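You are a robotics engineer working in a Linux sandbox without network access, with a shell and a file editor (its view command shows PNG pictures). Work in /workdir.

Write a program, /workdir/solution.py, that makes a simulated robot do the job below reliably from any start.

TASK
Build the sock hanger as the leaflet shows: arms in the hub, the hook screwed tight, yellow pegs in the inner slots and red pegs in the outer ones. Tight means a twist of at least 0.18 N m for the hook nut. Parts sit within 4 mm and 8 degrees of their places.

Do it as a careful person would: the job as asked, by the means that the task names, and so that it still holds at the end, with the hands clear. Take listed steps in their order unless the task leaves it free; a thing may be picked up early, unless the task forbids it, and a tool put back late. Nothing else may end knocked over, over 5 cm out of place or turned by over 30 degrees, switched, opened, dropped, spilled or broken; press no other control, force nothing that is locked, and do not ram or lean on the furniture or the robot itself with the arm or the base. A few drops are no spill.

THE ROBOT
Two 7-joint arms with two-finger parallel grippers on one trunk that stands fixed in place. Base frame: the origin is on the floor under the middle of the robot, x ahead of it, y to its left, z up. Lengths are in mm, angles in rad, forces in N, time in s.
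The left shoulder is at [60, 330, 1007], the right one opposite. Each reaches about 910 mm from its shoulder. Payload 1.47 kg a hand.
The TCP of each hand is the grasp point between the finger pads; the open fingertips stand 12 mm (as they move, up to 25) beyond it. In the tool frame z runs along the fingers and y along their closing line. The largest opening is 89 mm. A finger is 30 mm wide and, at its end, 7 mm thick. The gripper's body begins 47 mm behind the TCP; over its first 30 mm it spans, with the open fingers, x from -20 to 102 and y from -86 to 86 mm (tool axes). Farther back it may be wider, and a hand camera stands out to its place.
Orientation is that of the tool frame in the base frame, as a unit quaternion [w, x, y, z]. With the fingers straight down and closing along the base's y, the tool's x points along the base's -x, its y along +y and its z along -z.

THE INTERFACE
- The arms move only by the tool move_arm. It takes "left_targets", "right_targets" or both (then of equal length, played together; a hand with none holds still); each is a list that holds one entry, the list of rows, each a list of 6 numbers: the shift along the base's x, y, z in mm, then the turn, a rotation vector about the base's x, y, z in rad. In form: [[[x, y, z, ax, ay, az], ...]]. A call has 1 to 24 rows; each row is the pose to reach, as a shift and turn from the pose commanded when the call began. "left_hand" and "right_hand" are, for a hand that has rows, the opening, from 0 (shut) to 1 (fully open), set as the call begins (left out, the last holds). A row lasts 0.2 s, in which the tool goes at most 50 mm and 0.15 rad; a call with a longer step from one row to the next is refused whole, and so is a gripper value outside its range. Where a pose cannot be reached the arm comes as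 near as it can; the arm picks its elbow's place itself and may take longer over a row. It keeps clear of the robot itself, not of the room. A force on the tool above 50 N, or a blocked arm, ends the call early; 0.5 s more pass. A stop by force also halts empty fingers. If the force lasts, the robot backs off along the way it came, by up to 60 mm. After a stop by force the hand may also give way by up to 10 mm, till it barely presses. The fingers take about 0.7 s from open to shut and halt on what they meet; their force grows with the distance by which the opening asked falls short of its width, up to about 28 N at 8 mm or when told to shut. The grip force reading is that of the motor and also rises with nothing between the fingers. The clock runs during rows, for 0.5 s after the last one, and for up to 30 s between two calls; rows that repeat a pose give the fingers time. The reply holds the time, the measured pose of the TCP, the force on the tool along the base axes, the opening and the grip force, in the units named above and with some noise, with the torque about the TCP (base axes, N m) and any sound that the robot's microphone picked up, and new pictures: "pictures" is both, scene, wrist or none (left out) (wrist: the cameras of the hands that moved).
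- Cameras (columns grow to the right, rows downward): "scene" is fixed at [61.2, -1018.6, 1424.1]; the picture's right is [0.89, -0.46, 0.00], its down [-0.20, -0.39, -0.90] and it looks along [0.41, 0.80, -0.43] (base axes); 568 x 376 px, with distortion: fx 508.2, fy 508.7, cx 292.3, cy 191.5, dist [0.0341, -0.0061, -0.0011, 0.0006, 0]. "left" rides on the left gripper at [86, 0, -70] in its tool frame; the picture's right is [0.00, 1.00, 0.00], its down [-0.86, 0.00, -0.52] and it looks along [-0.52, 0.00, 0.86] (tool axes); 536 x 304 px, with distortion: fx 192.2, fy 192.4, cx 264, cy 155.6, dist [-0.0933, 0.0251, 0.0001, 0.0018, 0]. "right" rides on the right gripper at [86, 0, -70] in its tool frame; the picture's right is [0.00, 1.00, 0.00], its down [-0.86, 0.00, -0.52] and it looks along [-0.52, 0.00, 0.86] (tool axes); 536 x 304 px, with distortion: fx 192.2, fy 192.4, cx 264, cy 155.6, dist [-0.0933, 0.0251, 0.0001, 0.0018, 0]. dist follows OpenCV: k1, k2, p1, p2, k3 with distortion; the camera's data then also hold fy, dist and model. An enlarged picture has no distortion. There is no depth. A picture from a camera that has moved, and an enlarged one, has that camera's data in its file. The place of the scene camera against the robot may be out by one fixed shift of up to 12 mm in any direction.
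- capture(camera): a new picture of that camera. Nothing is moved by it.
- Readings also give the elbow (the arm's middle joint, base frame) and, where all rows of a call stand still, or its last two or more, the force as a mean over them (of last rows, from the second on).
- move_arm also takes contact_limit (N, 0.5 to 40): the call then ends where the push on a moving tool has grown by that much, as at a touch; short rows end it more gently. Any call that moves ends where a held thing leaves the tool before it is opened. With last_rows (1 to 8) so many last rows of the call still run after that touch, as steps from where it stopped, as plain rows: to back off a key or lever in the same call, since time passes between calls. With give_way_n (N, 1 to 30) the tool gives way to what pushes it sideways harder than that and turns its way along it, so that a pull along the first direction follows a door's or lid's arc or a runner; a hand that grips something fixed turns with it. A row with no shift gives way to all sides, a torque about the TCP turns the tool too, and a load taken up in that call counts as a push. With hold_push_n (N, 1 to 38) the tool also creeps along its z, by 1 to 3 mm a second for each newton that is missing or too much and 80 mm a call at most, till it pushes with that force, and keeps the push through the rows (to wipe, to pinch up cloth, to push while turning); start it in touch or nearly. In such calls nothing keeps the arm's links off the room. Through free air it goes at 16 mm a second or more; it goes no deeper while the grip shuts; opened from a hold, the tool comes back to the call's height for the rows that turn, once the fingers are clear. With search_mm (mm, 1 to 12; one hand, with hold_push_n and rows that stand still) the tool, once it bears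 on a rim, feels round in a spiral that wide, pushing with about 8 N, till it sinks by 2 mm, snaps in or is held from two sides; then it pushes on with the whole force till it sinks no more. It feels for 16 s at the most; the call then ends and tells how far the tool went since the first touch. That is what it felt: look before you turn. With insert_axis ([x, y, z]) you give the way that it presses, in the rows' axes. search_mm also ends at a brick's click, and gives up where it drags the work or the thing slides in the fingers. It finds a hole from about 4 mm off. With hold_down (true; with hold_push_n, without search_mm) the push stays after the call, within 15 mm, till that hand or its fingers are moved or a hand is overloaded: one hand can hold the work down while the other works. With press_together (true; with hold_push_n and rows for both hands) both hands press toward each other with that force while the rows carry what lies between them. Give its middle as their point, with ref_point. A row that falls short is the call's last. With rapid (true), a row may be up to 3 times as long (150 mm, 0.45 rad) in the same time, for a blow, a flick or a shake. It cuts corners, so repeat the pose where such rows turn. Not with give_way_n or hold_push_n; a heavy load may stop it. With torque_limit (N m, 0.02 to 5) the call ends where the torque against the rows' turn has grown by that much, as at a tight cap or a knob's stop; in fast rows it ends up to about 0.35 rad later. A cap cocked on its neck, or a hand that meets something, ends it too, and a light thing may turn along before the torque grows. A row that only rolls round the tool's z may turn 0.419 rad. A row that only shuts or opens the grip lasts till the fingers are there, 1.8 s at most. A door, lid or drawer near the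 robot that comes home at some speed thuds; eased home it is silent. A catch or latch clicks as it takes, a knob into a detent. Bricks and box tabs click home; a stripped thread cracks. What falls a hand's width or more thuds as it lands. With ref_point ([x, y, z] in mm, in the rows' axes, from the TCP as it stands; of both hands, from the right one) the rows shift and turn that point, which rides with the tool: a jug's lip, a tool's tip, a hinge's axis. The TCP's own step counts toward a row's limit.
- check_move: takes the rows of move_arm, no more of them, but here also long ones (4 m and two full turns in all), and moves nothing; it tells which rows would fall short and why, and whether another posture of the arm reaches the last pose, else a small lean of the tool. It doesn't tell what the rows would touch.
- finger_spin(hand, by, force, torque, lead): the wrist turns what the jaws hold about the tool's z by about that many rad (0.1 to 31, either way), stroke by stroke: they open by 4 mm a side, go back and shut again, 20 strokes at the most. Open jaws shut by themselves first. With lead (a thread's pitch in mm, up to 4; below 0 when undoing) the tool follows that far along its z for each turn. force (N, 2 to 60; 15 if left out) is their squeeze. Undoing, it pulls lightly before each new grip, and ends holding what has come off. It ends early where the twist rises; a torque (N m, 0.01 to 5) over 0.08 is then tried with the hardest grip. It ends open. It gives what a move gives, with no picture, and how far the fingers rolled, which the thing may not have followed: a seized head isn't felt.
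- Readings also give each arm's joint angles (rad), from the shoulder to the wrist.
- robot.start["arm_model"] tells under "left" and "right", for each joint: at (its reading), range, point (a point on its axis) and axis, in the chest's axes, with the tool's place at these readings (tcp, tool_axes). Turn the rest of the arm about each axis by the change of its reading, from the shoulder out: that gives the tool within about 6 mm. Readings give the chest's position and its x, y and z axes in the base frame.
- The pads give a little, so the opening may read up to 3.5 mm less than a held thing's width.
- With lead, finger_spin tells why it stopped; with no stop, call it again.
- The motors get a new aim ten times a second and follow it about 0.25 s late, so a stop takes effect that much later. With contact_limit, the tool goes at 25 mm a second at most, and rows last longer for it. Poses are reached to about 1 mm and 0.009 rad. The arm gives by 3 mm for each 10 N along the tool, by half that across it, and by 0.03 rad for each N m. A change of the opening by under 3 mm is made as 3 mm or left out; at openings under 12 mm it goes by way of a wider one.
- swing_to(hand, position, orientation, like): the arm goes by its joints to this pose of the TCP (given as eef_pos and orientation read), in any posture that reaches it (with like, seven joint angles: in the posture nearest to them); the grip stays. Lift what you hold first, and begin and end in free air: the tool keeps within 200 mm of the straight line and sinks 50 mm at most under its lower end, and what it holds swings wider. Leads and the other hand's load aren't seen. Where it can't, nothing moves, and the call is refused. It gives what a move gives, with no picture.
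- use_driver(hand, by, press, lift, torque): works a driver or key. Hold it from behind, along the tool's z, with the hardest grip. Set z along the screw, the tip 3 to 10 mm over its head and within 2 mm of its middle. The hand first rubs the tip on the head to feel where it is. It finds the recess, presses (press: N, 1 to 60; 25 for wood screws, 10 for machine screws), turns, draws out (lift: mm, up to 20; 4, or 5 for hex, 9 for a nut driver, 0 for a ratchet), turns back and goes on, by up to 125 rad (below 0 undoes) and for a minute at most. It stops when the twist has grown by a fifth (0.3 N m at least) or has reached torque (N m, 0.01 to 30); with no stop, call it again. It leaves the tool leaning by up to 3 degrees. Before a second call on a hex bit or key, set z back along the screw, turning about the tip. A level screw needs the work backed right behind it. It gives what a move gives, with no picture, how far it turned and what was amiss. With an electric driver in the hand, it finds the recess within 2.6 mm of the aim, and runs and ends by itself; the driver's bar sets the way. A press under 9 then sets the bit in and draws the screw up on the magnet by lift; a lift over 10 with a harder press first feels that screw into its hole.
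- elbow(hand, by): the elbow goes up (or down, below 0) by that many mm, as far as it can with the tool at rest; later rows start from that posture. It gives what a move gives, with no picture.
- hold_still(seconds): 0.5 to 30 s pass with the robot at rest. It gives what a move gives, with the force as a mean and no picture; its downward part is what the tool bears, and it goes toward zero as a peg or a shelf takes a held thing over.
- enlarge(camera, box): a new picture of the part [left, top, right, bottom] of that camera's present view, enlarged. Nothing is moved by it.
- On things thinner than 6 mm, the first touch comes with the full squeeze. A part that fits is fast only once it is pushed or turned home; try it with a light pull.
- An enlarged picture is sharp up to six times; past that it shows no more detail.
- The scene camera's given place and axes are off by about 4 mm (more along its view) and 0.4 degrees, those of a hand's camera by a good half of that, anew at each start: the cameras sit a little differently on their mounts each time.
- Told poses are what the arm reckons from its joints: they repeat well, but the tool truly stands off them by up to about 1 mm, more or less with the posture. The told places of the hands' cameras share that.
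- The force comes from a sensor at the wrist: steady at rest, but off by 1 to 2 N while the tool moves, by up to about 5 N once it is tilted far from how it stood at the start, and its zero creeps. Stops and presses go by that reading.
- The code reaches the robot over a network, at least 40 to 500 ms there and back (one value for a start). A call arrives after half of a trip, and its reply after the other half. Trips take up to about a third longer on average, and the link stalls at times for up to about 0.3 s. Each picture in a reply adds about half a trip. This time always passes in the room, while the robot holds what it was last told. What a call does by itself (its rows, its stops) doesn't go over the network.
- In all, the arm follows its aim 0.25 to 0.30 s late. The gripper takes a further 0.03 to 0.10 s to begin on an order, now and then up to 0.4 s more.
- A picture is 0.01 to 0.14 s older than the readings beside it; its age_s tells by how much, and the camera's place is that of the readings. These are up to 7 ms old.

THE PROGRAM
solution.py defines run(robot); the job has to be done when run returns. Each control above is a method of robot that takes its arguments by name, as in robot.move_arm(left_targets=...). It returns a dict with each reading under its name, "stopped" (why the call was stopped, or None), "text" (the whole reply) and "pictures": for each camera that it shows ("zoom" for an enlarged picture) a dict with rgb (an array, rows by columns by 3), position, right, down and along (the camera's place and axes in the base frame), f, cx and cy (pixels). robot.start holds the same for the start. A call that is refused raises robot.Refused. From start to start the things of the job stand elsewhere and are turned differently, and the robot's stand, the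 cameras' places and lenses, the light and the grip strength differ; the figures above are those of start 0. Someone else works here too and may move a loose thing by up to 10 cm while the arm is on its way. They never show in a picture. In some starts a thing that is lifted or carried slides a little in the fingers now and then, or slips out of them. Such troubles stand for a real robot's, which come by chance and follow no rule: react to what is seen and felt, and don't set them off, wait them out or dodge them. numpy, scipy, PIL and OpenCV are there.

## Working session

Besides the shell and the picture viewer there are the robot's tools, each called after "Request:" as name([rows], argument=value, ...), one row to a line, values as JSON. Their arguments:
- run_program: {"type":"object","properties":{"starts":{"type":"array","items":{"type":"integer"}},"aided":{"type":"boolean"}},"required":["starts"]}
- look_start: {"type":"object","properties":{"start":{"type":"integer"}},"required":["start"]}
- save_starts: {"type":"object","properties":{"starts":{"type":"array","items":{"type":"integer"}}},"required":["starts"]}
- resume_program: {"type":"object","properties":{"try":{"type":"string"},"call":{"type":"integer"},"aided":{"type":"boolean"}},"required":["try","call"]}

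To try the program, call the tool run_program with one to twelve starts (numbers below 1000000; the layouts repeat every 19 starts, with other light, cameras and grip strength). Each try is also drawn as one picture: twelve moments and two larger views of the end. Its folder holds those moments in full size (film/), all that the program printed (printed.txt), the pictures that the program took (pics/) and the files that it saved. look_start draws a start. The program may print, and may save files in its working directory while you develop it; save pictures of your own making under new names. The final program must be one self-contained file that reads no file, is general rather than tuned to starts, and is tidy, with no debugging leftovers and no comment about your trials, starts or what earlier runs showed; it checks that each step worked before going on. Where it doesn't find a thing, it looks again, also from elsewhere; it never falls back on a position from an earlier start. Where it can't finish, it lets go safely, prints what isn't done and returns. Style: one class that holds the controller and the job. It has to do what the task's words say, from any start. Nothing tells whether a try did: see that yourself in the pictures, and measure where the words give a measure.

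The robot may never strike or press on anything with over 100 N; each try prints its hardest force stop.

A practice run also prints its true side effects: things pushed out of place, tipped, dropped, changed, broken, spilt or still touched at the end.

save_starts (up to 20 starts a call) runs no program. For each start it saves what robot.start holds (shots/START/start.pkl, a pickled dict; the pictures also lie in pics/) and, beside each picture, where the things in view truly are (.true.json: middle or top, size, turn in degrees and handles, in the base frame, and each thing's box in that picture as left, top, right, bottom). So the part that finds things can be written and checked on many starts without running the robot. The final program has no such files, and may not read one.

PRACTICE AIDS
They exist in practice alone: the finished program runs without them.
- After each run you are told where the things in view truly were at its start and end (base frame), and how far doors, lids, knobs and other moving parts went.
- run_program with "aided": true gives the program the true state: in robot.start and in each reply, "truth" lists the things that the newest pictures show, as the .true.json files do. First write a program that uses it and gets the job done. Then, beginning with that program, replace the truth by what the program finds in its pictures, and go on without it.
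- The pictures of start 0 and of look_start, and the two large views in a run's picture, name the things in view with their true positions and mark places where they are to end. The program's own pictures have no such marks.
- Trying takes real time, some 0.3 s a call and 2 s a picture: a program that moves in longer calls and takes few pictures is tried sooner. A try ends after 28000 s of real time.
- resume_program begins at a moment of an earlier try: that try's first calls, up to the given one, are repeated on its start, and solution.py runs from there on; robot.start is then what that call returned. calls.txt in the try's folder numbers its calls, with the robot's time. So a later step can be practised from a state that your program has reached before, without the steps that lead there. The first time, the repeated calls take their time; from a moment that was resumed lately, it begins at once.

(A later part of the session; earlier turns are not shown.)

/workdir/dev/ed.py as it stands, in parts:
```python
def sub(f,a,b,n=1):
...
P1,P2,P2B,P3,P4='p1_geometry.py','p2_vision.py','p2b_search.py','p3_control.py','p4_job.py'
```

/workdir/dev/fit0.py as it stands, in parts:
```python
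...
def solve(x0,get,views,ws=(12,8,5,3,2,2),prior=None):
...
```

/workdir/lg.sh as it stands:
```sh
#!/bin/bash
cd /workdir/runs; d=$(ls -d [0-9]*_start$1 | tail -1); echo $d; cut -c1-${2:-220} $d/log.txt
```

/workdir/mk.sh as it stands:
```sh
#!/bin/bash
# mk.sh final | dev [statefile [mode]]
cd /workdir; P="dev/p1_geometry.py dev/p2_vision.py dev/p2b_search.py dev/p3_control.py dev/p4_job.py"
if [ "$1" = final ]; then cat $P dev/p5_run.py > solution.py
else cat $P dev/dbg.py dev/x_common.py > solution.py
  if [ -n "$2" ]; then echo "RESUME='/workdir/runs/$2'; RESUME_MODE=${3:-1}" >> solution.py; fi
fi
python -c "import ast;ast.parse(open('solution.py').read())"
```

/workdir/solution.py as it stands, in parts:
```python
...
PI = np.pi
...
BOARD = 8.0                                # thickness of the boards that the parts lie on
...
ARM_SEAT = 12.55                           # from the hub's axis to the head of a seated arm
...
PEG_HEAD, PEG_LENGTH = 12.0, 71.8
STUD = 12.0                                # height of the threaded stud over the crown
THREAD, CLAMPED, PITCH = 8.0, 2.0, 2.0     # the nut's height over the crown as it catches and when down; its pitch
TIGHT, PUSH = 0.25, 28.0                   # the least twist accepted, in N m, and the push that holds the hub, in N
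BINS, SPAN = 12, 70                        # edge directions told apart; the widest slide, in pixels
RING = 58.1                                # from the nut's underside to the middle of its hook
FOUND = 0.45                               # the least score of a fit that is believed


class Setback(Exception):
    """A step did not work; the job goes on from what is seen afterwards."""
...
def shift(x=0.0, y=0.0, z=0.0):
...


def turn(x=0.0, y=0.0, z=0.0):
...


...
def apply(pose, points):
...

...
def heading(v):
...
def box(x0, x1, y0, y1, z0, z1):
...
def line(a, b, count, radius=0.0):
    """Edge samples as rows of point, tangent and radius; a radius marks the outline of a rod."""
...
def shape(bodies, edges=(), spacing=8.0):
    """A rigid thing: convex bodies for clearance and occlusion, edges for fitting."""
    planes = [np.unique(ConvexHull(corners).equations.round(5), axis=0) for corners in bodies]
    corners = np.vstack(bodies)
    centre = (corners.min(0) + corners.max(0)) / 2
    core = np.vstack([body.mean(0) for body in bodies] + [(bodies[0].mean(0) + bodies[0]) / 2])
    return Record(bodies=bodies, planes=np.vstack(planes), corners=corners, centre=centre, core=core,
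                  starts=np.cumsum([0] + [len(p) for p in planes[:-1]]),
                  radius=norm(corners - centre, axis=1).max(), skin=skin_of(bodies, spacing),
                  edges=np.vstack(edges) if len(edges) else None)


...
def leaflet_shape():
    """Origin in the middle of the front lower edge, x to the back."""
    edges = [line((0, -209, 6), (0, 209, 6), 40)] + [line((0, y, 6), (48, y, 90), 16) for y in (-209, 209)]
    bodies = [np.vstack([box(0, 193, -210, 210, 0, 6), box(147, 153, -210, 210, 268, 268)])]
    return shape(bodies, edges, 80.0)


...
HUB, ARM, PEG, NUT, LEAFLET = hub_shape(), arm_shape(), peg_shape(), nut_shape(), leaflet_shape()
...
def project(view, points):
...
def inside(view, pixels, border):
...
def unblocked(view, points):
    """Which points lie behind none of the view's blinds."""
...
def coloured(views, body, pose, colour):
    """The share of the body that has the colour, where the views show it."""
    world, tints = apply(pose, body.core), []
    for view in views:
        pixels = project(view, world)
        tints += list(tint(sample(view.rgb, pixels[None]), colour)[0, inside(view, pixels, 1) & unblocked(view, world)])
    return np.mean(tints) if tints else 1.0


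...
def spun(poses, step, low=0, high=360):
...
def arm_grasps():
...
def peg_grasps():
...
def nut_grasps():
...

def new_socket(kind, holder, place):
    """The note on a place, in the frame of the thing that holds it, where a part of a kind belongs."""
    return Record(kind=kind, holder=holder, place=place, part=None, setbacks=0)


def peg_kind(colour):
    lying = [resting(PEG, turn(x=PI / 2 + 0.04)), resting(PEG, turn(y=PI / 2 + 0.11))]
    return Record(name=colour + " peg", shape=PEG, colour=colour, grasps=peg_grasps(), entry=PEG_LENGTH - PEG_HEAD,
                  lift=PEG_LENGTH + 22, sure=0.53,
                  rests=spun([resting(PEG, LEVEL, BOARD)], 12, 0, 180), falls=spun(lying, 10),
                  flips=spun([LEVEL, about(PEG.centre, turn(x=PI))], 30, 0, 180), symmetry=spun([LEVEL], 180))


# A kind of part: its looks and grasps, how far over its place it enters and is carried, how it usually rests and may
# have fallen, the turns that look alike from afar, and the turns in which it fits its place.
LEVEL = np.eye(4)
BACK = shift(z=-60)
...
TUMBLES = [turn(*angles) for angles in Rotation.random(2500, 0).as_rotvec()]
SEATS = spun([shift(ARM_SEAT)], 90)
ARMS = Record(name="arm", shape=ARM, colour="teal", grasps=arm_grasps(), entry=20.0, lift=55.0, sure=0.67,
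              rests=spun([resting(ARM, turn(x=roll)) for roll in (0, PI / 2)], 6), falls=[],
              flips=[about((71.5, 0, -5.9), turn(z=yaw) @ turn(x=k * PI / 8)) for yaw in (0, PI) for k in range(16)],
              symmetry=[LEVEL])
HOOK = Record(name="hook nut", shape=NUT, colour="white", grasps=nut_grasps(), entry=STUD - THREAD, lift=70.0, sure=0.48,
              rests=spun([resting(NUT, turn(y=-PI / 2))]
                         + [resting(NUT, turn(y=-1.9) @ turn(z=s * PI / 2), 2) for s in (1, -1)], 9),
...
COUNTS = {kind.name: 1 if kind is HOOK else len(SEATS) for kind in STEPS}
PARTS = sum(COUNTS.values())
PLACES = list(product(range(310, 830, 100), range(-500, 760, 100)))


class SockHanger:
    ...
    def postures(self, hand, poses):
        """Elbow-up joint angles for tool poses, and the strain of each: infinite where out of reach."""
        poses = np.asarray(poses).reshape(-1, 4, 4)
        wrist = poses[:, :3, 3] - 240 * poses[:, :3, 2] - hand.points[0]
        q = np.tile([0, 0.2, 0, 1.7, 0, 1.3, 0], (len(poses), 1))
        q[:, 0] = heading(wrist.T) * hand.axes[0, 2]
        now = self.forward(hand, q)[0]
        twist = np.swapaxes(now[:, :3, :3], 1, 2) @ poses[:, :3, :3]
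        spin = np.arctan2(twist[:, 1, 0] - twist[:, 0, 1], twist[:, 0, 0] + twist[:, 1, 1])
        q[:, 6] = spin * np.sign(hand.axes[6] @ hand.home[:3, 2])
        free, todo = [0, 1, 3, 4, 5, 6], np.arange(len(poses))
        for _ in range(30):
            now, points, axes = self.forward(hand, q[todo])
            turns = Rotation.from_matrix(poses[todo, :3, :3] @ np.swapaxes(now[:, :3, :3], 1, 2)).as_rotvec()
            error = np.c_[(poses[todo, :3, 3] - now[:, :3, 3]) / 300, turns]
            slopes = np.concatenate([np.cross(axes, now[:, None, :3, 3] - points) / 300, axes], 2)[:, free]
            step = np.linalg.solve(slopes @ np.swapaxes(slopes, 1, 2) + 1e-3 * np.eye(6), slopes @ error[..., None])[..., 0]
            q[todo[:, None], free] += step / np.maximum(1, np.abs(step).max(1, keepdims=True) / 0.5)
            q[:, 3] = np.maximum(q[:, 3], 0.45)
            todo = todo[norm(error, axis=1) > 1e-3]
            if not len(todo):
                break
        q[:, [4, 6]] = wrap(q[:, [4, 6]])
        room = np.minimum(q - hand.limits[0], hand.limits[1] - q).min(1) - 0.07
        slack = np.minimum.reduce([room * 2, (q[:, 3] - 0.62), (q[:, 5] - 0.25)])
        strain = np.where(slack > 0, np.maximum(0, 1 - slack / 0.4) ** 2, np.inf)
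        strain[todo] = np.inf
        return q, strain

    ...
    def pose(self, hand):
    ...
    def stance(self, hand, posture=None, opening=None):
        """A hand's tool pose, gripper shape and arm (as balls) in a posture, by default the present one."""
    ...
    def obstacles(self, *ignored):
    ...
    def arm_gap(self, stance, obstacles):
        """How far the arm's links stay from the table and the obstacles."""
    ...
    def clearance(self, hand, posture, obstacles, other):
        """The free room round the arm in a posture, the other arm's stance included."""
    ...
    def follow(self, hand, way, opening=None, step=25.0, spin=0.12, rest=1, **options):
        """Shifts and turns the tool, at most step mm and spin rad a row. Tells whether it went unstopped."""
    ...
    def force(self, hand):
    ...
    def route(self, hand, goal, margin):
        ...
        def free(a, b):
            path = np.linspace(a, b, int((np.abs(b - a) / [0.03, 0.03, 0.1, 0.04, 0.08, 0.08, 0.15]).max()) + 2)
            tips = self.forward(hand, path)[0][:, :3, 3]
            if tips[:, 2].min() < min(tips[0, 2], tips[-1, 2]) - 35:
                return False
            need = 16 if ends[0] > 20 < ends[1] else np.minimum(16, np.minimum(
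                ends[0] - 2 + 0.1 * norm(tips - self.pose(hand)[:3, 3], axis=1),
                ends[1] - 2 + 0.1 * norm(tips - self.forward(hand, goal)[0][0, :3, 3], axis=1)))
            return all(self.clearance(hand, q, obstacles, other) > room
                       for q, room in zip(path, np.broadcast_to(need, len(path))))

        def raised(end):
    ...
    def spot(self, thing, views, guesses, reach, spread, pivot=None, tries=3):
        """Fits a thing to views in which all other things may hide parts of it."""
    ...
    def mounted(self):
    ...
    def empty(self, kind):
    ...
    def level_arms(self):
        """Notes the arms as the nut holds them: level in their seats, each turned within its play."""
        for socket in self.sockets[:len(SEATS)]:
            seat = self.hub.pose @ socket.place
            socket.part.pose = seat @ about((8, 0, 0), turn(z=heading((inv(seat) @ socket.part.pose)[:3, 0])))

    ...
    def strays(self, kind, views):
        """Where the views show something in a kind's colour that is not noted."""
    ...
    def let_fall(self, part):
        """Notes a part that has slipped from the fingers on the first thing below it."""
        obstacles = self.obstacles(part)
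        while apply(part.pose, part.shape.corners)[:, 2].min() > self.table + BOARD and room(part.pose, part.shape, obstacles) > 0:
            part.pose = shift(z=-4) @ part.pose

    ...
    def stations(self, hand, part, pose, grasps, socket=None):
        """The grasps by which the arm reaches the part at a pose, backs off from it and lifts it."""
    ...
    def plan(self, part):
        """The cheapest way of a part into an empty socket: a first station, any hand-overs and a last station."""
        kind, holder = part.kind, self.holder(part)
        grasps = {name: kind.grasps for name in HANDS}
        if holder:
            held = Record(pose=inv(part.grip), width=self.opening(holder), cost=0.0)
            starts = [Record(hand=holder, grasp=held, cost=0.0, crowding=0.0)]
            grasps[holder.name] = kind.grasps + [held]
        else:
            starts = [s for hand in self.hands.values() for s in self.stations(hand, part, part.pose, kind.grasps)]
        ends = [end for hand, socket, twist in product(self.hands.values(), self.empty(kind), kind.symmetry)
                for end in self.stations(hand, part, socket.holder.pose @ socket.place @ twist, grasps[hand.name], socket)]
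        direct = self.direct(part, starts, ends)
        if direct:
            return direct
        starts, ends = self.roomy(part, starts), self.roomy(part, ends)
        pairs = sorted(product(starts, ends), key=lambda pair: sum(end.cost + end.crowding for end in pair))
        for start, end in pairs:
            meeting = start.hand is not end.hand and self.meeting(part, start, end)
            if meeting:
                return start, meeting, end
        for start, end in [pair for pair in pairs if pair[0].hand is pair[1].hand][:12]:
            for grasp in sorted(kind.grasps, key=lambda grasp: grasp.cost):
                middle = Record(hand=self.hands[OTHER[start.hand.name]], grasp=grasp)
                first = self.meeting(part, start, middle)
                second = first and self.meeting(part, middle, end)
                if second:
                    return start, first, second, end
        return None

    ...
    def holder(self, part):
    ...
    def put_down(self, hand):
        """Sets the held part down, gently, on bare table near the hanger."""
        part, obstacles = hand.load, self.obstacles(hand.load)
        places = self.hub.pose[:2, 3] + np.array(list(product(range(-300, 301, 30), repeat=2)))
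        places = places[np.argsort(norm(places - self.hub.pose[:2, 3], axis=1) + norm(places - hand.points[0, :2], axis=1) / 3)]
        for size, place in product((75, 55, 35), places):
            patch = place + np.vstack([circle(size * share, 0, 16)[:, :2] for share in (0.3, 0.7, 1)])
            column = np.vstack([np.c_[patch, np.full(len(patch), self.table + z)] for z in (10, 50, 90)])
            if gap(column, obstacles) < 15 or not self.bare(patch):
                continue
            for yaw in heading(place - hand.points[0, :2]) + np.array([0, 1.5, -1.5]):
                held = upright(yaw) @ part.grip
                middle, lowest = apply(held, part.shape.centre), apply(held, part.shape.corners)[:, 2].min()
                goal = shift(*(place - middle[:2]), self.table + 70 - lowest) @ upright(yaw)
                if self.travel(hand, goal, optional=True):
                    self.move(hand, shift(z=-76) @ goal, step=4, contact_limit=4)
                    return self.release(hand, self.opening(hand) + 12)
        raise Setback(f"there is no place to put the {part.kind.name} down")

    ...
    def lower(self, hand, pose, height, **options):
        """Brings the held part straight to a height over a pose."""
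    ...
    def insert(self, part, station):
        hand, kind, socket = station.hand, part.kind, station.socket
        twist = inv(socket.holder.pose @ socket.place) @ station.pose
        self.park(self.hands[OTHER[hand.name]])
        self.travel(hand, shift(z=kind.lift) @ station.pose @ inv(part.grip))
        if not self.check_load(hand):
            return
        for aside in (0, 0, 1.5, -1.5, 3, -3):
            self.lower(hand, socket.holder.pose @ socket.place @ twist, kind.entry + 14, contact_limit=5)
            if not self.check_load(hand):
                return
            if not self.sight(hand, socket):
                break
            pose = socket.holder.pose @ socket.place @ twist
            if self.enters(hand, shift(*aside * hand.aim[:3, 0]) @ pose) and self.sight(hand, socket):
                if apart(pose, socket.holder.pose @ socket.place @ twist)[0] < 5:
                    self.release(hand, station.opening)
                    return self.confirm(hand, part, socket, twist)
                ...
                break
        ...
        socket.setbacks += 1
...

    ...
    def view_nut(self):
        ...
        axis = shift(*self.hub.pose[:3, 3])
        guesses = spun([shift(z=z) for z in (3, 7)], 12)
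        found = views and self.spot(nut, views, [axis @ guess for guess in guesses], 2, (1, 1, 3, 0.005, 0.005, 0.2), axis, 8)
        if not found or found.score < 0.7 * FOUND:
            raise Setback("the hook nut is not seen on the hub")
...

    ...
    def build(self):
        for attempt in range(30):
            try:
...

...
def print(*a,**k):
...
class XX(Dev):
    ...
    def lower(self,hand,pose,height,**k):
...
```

```bash
cd /workdir; ./lg.sh 55 330 | grep -n 'SURVEY\|inspect teal'; ./lg.sh 55 200 | sed -n 226,250p; sed -n 528,540p runs/027_start55/calls.txt | cut -c1-250
```

```text
7:SURVEY 32s table 740.8 [('hub', 628, 262, 799), ('arm', 654, 542, 755), ('arm', 590, 490, 755), ('arm', 671, 633, 755), ('yel', 562, -81, 785), ('yel', 488, -31, 785), ('yel', 562, 21, 785), ('yel', 486, 21, 785), ('red', 560, 74, 785), ('red', 562, -30, 785), ('red', 486, 72, 785), ('red', 488, -83, 785), ('hoo', 719, 45, 771)]
12:    loc inspect teal v[23, 24] s=0.92 n=335 d=[-0.8  2.9 -0.8] [ 0.2 -1.3 -2.6]
13:    loc inspect teal v[23, 24] s=0.92 n=335 d=[ 0.  0. -0.] [-0. -0.  0.]
31:    loc inspect teal v[34, 35] s=0.89 n=318 d=[-0.6  0.2  3.9] [ 0.  -0.1 -0.4]
32:    loc inspect teal v[34, 35] s=0.89 n=318 d=[ 0. -0.  0.] [-0. -0. -0.]
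50:    loc inspect teal v[45, 46] s=0.91 n=335 d=[-0.  -1.2 -0.2] [ 0.8  0.5 -0.7]
51:    loc inspect teal v[45, 46] s=0.91 n=335 d=[ 0. -0. -0.] [ 0. -0.  0.]
78:SURVEY 3s table 740.8 [('hub', 628, 261, 799), ('yel', 562, -81, 785), ('yel', 488, -31, 785), ('yel', 562, 21, 785), ('yel', 486, 21, 785), ('red', 560, 74, 785), ('red', 562, -30, 785), ('red', 486, 72, 785), ('red', 488, -83, 785), ('hoo', 719, 45, 771), ('arm', 566, 666, 755)]
80:    loc inspect teal v[71, 72] s=0.91 n=342 d=[-0.8 -1.9 -0.6] [ 1.   0.5 -0.1]
81:    loc inspect teal v[71, 72] s=0.91 n=342 d=[-0. -0.  0.] [-0. -0.  0.]
STEP call 542 t 840.8 mounted 8 hub [628.36 261.05 844.82] [24.63  0.    0.  ]
    loc inspect yellow v[143, 144] s=0.40 n=121 d=[ -1.1  -4.4 -22.7] [ 2.  -1.9 -0.7]
    loc inspect yellow v[143, 144] s=0.55 n=144 d=[ -4.4   1.1 -41.1] [-0.8 -1.3 -7.2]
    loc inspect yellow v[143, 144] s=0.64 n=136 d=[ 4.2 -0.1 -0.1] [1.2 0.4 0.1]
    loc inspect yellow v[143, 144] s=0.67 n=142 d=[ 0.2  0.  -0. ] [-0.   1.6  0.1]
    loc inspect yellow v[143, 144] s=0.67 n=142 d=[ 0. -0.  0.] [0. 0. 0.]
  plan yellow peg [('left', [0.0, 0.0, 16.0], [0.0, 0.0, -1.0], 0.0, 0.0), ('left', [0.0, 0.0, 16.0], [0.0, 0.0, -1.0], 0.0, 0.1)] 0.2s call 548
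    loc seize yellow v[145] s=0.85 n=53 d=[0.  0.2 0.3] [-1.2  0.8  0.2]
    loc seize yellow v[146] s=0.75 n=37 d=[ 0.  -0.7  0.4] [ 0.1 -0.1 -2. ]
    loc check_load yellow v[147] s=0.83 n=59 d=[-0.2 -0.4  0.2] [-0.8 -0.4 -0.1]
  plan yellow peg [('left', [1.0, 0.0, 15.0], [0.0, 0.0, -1.0], 0.0, 0.0), ('left', [1.0, 0.0, 15.0], [0.0, 0.0, -1.0], 0.0, 0.5)] 0.1s call 558
    loc check_load yellow v[148] s=0.77 n=59 d=[ 0.2 -0.2  0.3] [0.1 0.1 0. ]
    loc check_load yellow v[149] s=0.75 n=60 d=[-0.1  0.2 -0.1] [-0.1 -0.1  0.2]
    loc sight None v[150] s=0.86 n=326 d=[0.1 0.1 0.4] [-0.2 -0.1  0.1]
    loc sight teal v[150] s=0.89 n=103 d=[-0.2  0.   0.3] [-0.1  0.1  0.1]
    stop 567 stopped in row 19 (left hand): the force on the tool changed by as much as was asked; the commanded 
  enters True dz 3.0 [-0.4  0.5 -0.6]
    loc sight None v[151] s=0.84 n=237 d=[-0.2  0.1  0.4] [-0.  -0.  -0.3]
    loc sight teal v[151] s=0.92 n=72 d=[-0.3  0.1  0.4] [0.1 0.  0. ]
    loc sight None v[152] s=0.82 n=329 d=[ 0.2 -0.2  0.2] [-0.1 -0.   0. ]
    loc sight teal v[152] s=0.94 n=96 d=[-0.2  0.2  0.3] [-0.   0.  -0.1]
    loc confirm yellow v[153] s=0.89 n=46 d=[-0.  -0.7  1.7] [ 1.2 -0.5  1.2]
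  MOUNTED yellow peg [ 0.64 -0.34  1.73] [-178.83   -0.87   -0.91]
STEP call 573 t 904.3 mounted 9 hub [628.44 261.16 844.82] [24.41  0.    0.  ]
    loc inspect red v[154, 155] s=0.88 n=110 d=[ 0.2  0.4 -0.2] [0.  0.3 0.9]
528 821.8 s move_arm
529 821.9 s enlarge
530 823.5 s move_arm
531 826.7 s move_arm
532 827.9 s move_arm
533 828.0 s enlarge
534 830.2 s move_arm
535 831.4 s move_arm
536 834.4 s move_arm
537 836.9 s swing_to
538 837.7 s move_arm
539 837.8 s enlarge
540 840.0 s swing_to
```

```bash
cd /workdir; ./mk.sh final; awk 'length>120{print FILENAME":"FNR": "length": "$0}' dev/p*.py; python -m pyflakes solution.py 2>&1 | head; cat dev/ed.py
python - <<'E'
import re,ast
src=open('solution.py').read()
t=ast.parse(src)
names=set()
for n in ast.walk(t):
    if isinstance(n,ast.FunctionDef): names.add(n.name)
    if isinstance(n,ast.Name) and isinstance(n.ctx,ast.Store): names.add(n.id)
    if isinstance(n,ast.keyword) and n.arg: names.add(n.arg)
    if isinstance(n,ast.Attribute) and isinstance(n.ctx,ast.Store): names.add(n.attr)
    if isinstance(n,ast.alias): names.add((n.asname or n.name))
for n in sorted(names):
    c=len(re.findall(r'\b'+n+r'\b',src))
    if c<2: print('once',n)
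# record fields never read
reads={n.attr for n in ast.walk(t) if isinstance(n,ast.Attribute) and isinstance(n.ctx,ast.Load)}
for n in ast.walk(t):
    if isinstance(n,ast.Call) and getattr(n.func,'id','')=='Record':
        for k in n.keywords:
            if k.arg not in reads: print('unread field',k.arg,n.lineno)
# shadowing of module-level functions
funcs={n.name for n in t.body if isinstance(n,ast.FunctionDef)}
for f in ast.walk(t):
    if isinstance(f,ast.FunctionDef):
        for n in ast.walk(f):
            if isinstance(n,ast.Name) and isinstance(n.ctx,ast.Store) and n.id in funcs: print('shadow',f.name,n.id,n.lineno)
            if isinstance(n,ast.arg) and n.arg in funcs: print('shadow arg',f.name,n.arg)
E
```

```text
dev/p2b_search.py:155: 122:         showing = [view for view in views if inside(view, project(view, centre), 18) and unblocked(view, centre[None])[0]]
dev/p2b_search.py:303: 121: HOOK = Record(name="hook nut", shape=NUT, colour="white", grasps=nut_grasps(), entry=STUD - THREAD, lift=70.0, sure=0.48,
dev/p3_control.py:67: 124:             step = np.linalg.solve(slopes @ np.swapaxes(slopes, 1, 2) + 1e-3 * np.eye(6), slopes @ error[..., None])[..., 0]
dev/p4_job.py:229: 124:             view.blinds = view.grippers + [(thing.pose, thing.shape) for thing in [self.leaflet, self.hub] + self.mounted()]
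dev/p4_job.py:251: 122:             leads += [Record(pose=shift(*centre) @ turn(x=PI / 2) @ shift(*-kind.shape.centre), centre=centre, score=0.25)
dev/p4_job.py:265: 131:         while apply(part.pose, part.shape.corners)[:, 2].min() > self.table + BOARD and room(part.pose, part.shape, obstacles) > 0:
dev/p4_job.py:298: 121:             least = min([least] + [self.arm_gap(self.stance(station.hand, q), obstacles) - 10 for q in station.postures])
dev/p4_job.py:352: 123:                 for end in self.stations(hand, part, socket.holder.pose @ socket.place @ twist, grasps[hand.name], socket)]
dev/p4_job.py:399: 122:                 cost += (np.maximum(wanted - norm(places - apply(part.pose, part.shape.centre)[:2], axis=1), 0) / 25) ** 2
dev/p4_job.py:490: 128:         places = places[np.argsort(norm(places - self.hub.pose[:2, 3], axis=1) + norm(places - hand.points[0, :2], axis=1) / 3)]
dev/p4_job.py:549: 123:         if not self.lower(hand, pose, kind.entry - 7, step=2, contact_limit=4, rest=2) or self.force(hand)[2] > zero + 1.2:
dev/p4_job.py:615: 122:         starts, ends = ([station for hand in self.hands.values() for station in self.stations(hand, handle, pose, grasps)]
dev/p4_job.py:682: 126:         found = views and self.spot(nut, views, [axis @ guess for guess in guesses], 2, (1, 1, 3, 0.005, 0.005, 0.2), axis, 8)
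dev/p4_job.py:721: 121:             turned = self.follow(hand, np.r_[0, 0, -lead, 0, 0, -stroke], spin=0.05 if firm else 0.2, torque_limit=TIGHT)
python3.13: No module named pyflakes
def sub(f,a,b,n=1):
    s=open(f).read(); assert s.count(a)>=1,(f,a); assert n==0 or s.count(a)==1,('many',f,a); open(f,'w').write(s.replace(a,b))
def block(f,start,end,new):
    s=open(f).read(); assert s.count(start)==1,(start,s.count(start)); i=s.index(start); j=s.index(end,i+len(start)) if end else len(s); open(f,'w').write(s[:i]+new+s[j:])
P1,P2,P2B,P3,P4='p1_geometry.py','p2_vision.py','p2b_search.py','p3_control.py','p4_job.py'
once __init__
once borderMode
once dtype
once fx
once fy
once interpolation
once maxsize
once return_index
once run
once torque_limit
unread field bodies 183
shadow postures room 843
shadow route room 973
shadow free room 973
```

```bash
cd /workdir/dev; grep -n '\.bodies' *.py | head; mkdir -p bak7; cp p*.py bak7/; cat > /tmp/e1.py <<'E'
from ed import *
sub(P1,'''    """A rigid thing: convex bodies for clearance and occlusion, edges for fitting."""''',
'''    """A rigid thing: convex bodies for clearance and occlusion, edges for fitting, core points for its colour."""''')
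sub(P1,"Record(bodies=bodies, planes=np.vstack(planes), corners","Record(planes=np.vstack(planes), corners")
sub(P1,'''    edges = [line((0, -209, 6), (0, 209, 6), 40)] + [line((0, y, 6), (48, y, 90), 16) for y in (-209, 209)]
    bodies = [np.vstack([box(0, 193, -210, 210, 0, 6), box(147, 153, -210, 210, 268, 268)])]
    return shape(bodies, edges, 80.0)
''','''    return shape([np.vstack([box(0, 193, -210, 210, 0, 6), box(147, 153, -210, 210, 268, 268)])], spacing=80.0)
''')
sub(P1,'''BINS, SPAN = 12, 70                        # edge directions told apart; the widest slide, in pixels
RING = 58.1                                # from the nut's underside to the middle of its hook
FOUND = 0.45                               # the least score of a fit that is believed
''','''RING = 58.1                                # from the nut's underside to the middle of its hook
BINS, SPAN = 12, 70                        # edge directions told apart; the widest slide, in pixels
FOUND = 0.45                               # the least score of a fit that is believed
PATIENCE = 40                              # setbacks after which the job is given up
''')
sub(P4,"for attempt in range(30):","for attempt in range(PATIENCE):")
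sub(P2B,'''        showing = [view for view in views if inside(view, project(view, centre), 18) and unblocked(view, centre[None])[0]]
''','''        showing = [view for view in views
                   if inside(view, project(view, centre), 18) and unblocked(view, centre[None])[0]]
''')
sub(P2B,'''HOOK = Record(name="hook nut", shape=NUT, colour="white", grasps=nut_grasps(), entry=STUD - THREAD, lift=70.0, sure=0.48,
              rests=''','''HOOK = Record(name="hook nut", shape=NUT, colour="white", grasps=nut_grasps(),
              entry=STUD - THREAD, lift=70.0, sure=0.48,
              rests=''')
sub(P2B,'''ARMS = Record(name="arm", shape=ARM, colour="teal", grasps=arm_grasps(), entry=20.0, lift=55.0, sure=0.67,
''','''ARMS = Record(name="arm", shape=ARM, colour="teal", grasps=arm_grasps(),
              entry=20.0, lift=55.0, sure=0.67,
''')
sub(P2B,'''    return Record(name=colour + " peg", shape=PEG, colour=colour, grasps=peg_grasps(), entry=PEG_LENGTH - PEG_HEAD,
                  lift=PEG_LENGTH + 22, sure=0.53,
''','''    return Record(name=colour + " peg", shape=PEG, colour=colour, grasps=peg_grasps(),
                  entry=PEG_LENGTH - PEG_HEAD, lift=PEG_LENGTH + 22, sure=0.53,
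''')
sub(P2B,'''# A kind of part: its looks and grasps, how far over its place it enters and is carried, how it usually rests and may
# have fallen, the turns that look alike from afar, and the turns in which it fits its place.
LEVEL''','LEVEL')
sub(P2B,'''SEATS = spun([shift(ARM_SEAT)], 90)
''','''SEATS = spun([shift(ARM_SEAT)], 90)
PLACES = list(product(range(310, 830, 100), range(-500, 760, 100)))    # a grid over all that the arms reach

# A kind of part: its looks and grasps, how far over its place it enters (entry) and is carried (lift), the score at
# which it counts as seen (sure), how it usually rests and may have fallen (rests, falls), the turns that look alike
# from afar (flips), and the turns in which it fits its place (symmetry).
''')
sub(P2B,'''PARTS = sum(COUNTS.values())
PLACES = list(product(range(310, 830, 100), range(-500, 760, 100)))
''','''PARTS = sum(COUNTS.values())
''')
sub(P3,'''            step = np.linalg.solve(slopes @ np.swapaxes(slopes, 1, 2) + 1e-3 * np.eye(6), slopes @ error[..., None])[..., 0]
''','''            damped = slopes @ np.swapaxes(slopes, 1, 2) + 1e-3 * np.eye(6)
            step = np.linalg.solve(damped, slopes @ error[..., None])[..., 0]
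''')
sub(P3,'''        room = np.minimum(q - hand.limits[0], hand.limits[1] - q).min(1) - 0.07
        slack = np.minimum.reduce([room * 2, (q[:, 3] - 0.62), (q[:, 5] - 0.25)])
''','''        to_limits = np.minimum(q - hand.limits[0], hand.limits[1] - q).min(1) - 0.07
        slack = np.minimum.reduce([2 * to_limits, q[:, 3] - 0.62, q[:, 5] - 0.25])
''')
sub(P3,'''            return all(self.clearance(hand, q, obstacles, other) > room
                       for q, room in zip(path, np.broadcast_to(need, len(path))))
''','''            return all(self.clearance(hand, q, obstacles, other) > least
                       for q, least in zip(path, np.broadcast_to(need, len(path))))
''')
sub(P4,'''        for view in views:
            view.camera = view.told @ view.hand.trim
            view.blinds = view.grippers + [(thing.pose, thing.shape) for thing in [self.leaflet, self.hub] + self.mounted()]
''','''        standing = [(thing.pose, thing.shape) for thing in [self.leaflet, self.hub] + self.mounted()]
        for view in views:
            view.camera, view.blinds = view.told @ view.hand.trim, view.grippers + standing
''')
sub(P4,'''            leads += [Record(pose=shift(*centre) @ turn(x=PI / 2) @ shift(*-kind.shape.centre), centre=centre, score=0.25)
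                      for centre in self.strays(kind, views)]
''','''            lying = turn(x=PI / 2) @ shift(*-kind.shape.centre)
            leads += [Record(pose=shift(*at) @ lying, centre=at, score=0.25) for at in self.strays(kind, views)]
''')
sub(P4,'''        obstacles = self.obstacles(part)
        while apply(part.pose, part.shape.corners)[:, 2].min() > self.table + BOARD and room(part.pose, part.shape, obstacles) > 0:
''','''        body, obstacles = part.shape, self.obstacles(part)
        while apply(part.pose, body.corners)[:, 2].min() > self.table + BOARD and room(part.pose, body, obstacles) > 0:
''')
sub(P4,'''            least = min([least] + [self.arm_gap(self.stance(station.hand, q), obstacles) - 10 for q in station.postures])
''','''            for posture in station.postures:
                least = min(least, self.arm_gap(self.stance(station.hand, posture), obstacles) - 10)
''')
sub(P4,'''        ends = [end for hand, socket, twist in product(self.hands.values(), self.empty(kind), kind.symmetry)
                for end in self.stations(hand, part, socket.holder.pose @ socket.place @ twist, grasps[hand.name], socket)]
''','''        ends = [end for hand, socket, twist in product(self.hands.values(), self.empty(kind), kind.symmetry)
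                for end in self.stations(hand, part, place_of(socket) @ twist, grasps[hand.name], socket)]
''')
sub(P4,"inv(socket.holder.pose @ socket.place)","inv(place_of(socket))",0)
sub(P4,"socket.holder.pose @ socket.place","place_of(socket)",0)
sub(P4,"seat = self.hub.pose @ socket.place","seat = place_of(socket)")
sub(P2B,'''def peg_kind(colour):''','''def place_of(socket):
    return socket.holder.pose @ socket.place


def peg_kind(colour):''')
sub(P4,'''                cost += (np.maximum(wanted - norm(places - apply(part.pose, part.shape.centre)[:2], axis=1), 0) / 25) ** 2
''','''                cost += (np.maximum(wanted - norm(places - centre_of(part)[:2], axis=1), 0) / 25) ** 2
''')
sub(P4,"apply(part.pose, part.shape.centre)","centre_of(part)",0)
sub(P2B,'''def new_socket(kind, holder, place):''','''def centre_of(part):
    return apply(part.pose, part.shape.centre)


def new_socket(kind, holder, place):''')
sub(P4,'''        places = self.hub.pose[:2, 3] + np.array(list(product(range(-300, 301, 30), repeat=2)))
        places = places[np.argsort(norm(places - self.hub.pose[:2, 3], axis=1) + norm(places - hand.points[0, :2], axis=1) / 3)]
''','''        hub, shoulder = self.hub.pose[:2, 3], hand.points[0, :2]
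        places = hub + np.array(list(product(range(-300, 301, 30), repeat=2)))
        places = places[np.argsort(norm(places - hub, axis=1) + norm(places - shoulder, axis=1) / 3)]
''')
sub(P4,"for yaw in heading(place - hand.points[0, :2]) +","for yaw in heading(place - shoulder) +")
sub(P4,'''        if not self.lower(hand, pose, kind.entry - 7, step=2, contact_limit=4, rest=2) or self.force(hand)[2] > zero + 1.2:
''','''        started = self.lower(hand, pose, kind.entry - 7, step=2, contact_limit=4, rest=2)
        if not started or self.force(hand)[2] > zero + 1.2:
''')
sub(P4,'''        starts, ends = ([station for hand in self.hands.values() for station in self.stations(hand, handle, pose, grasps)]
''','''        starts, ends = ([end for hand in self.hands.values() for end in self.stations(hand, handle, pose, grasps)]
''')
sub(P4,'''        guesses = spun([shift(z=z) for z in (3, 7)], 12)
        found = views and self.spot(nut, views, [axis @ guess for guess in guesses], 2, (1, 1, 3, 0.005, 0.005, 0.2), axis, 8)
''','''        guesses = [axis @ guess for guess in spun([shift(z=z) for z in (3, 7)], 12)]
        found = views and self.spot(nut, views, guesses, 2, (1, 1, 3, 0.005, 0.005, 0.2), axis, 8)
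''')
sub(P4,'''            turned = self.follow(hand, np.r_[0, 0, -lead, 0, 0, -stroke], spin=0.05 if firm else 0.2, torque_limit=TIGHT)
''','''            screw = np.r_[0, 0, -lead, 0, 0, -stroke]
            turned = self.follow(hand, screw, spin=0.05 if firm else 0.2, torque_limit=TIGHT)
''')
E
PYTHONPATH=. python /tmp/e1.py; cd ..; ./mk.sh final; awk 'length>120{print FILENAME":"FNR": "length}' solution.py; python -c "import solution"; ./mk.sh dev; echo "INJECT=(0.05,2,7)" >> solution.py
```

```text
(no output)
```

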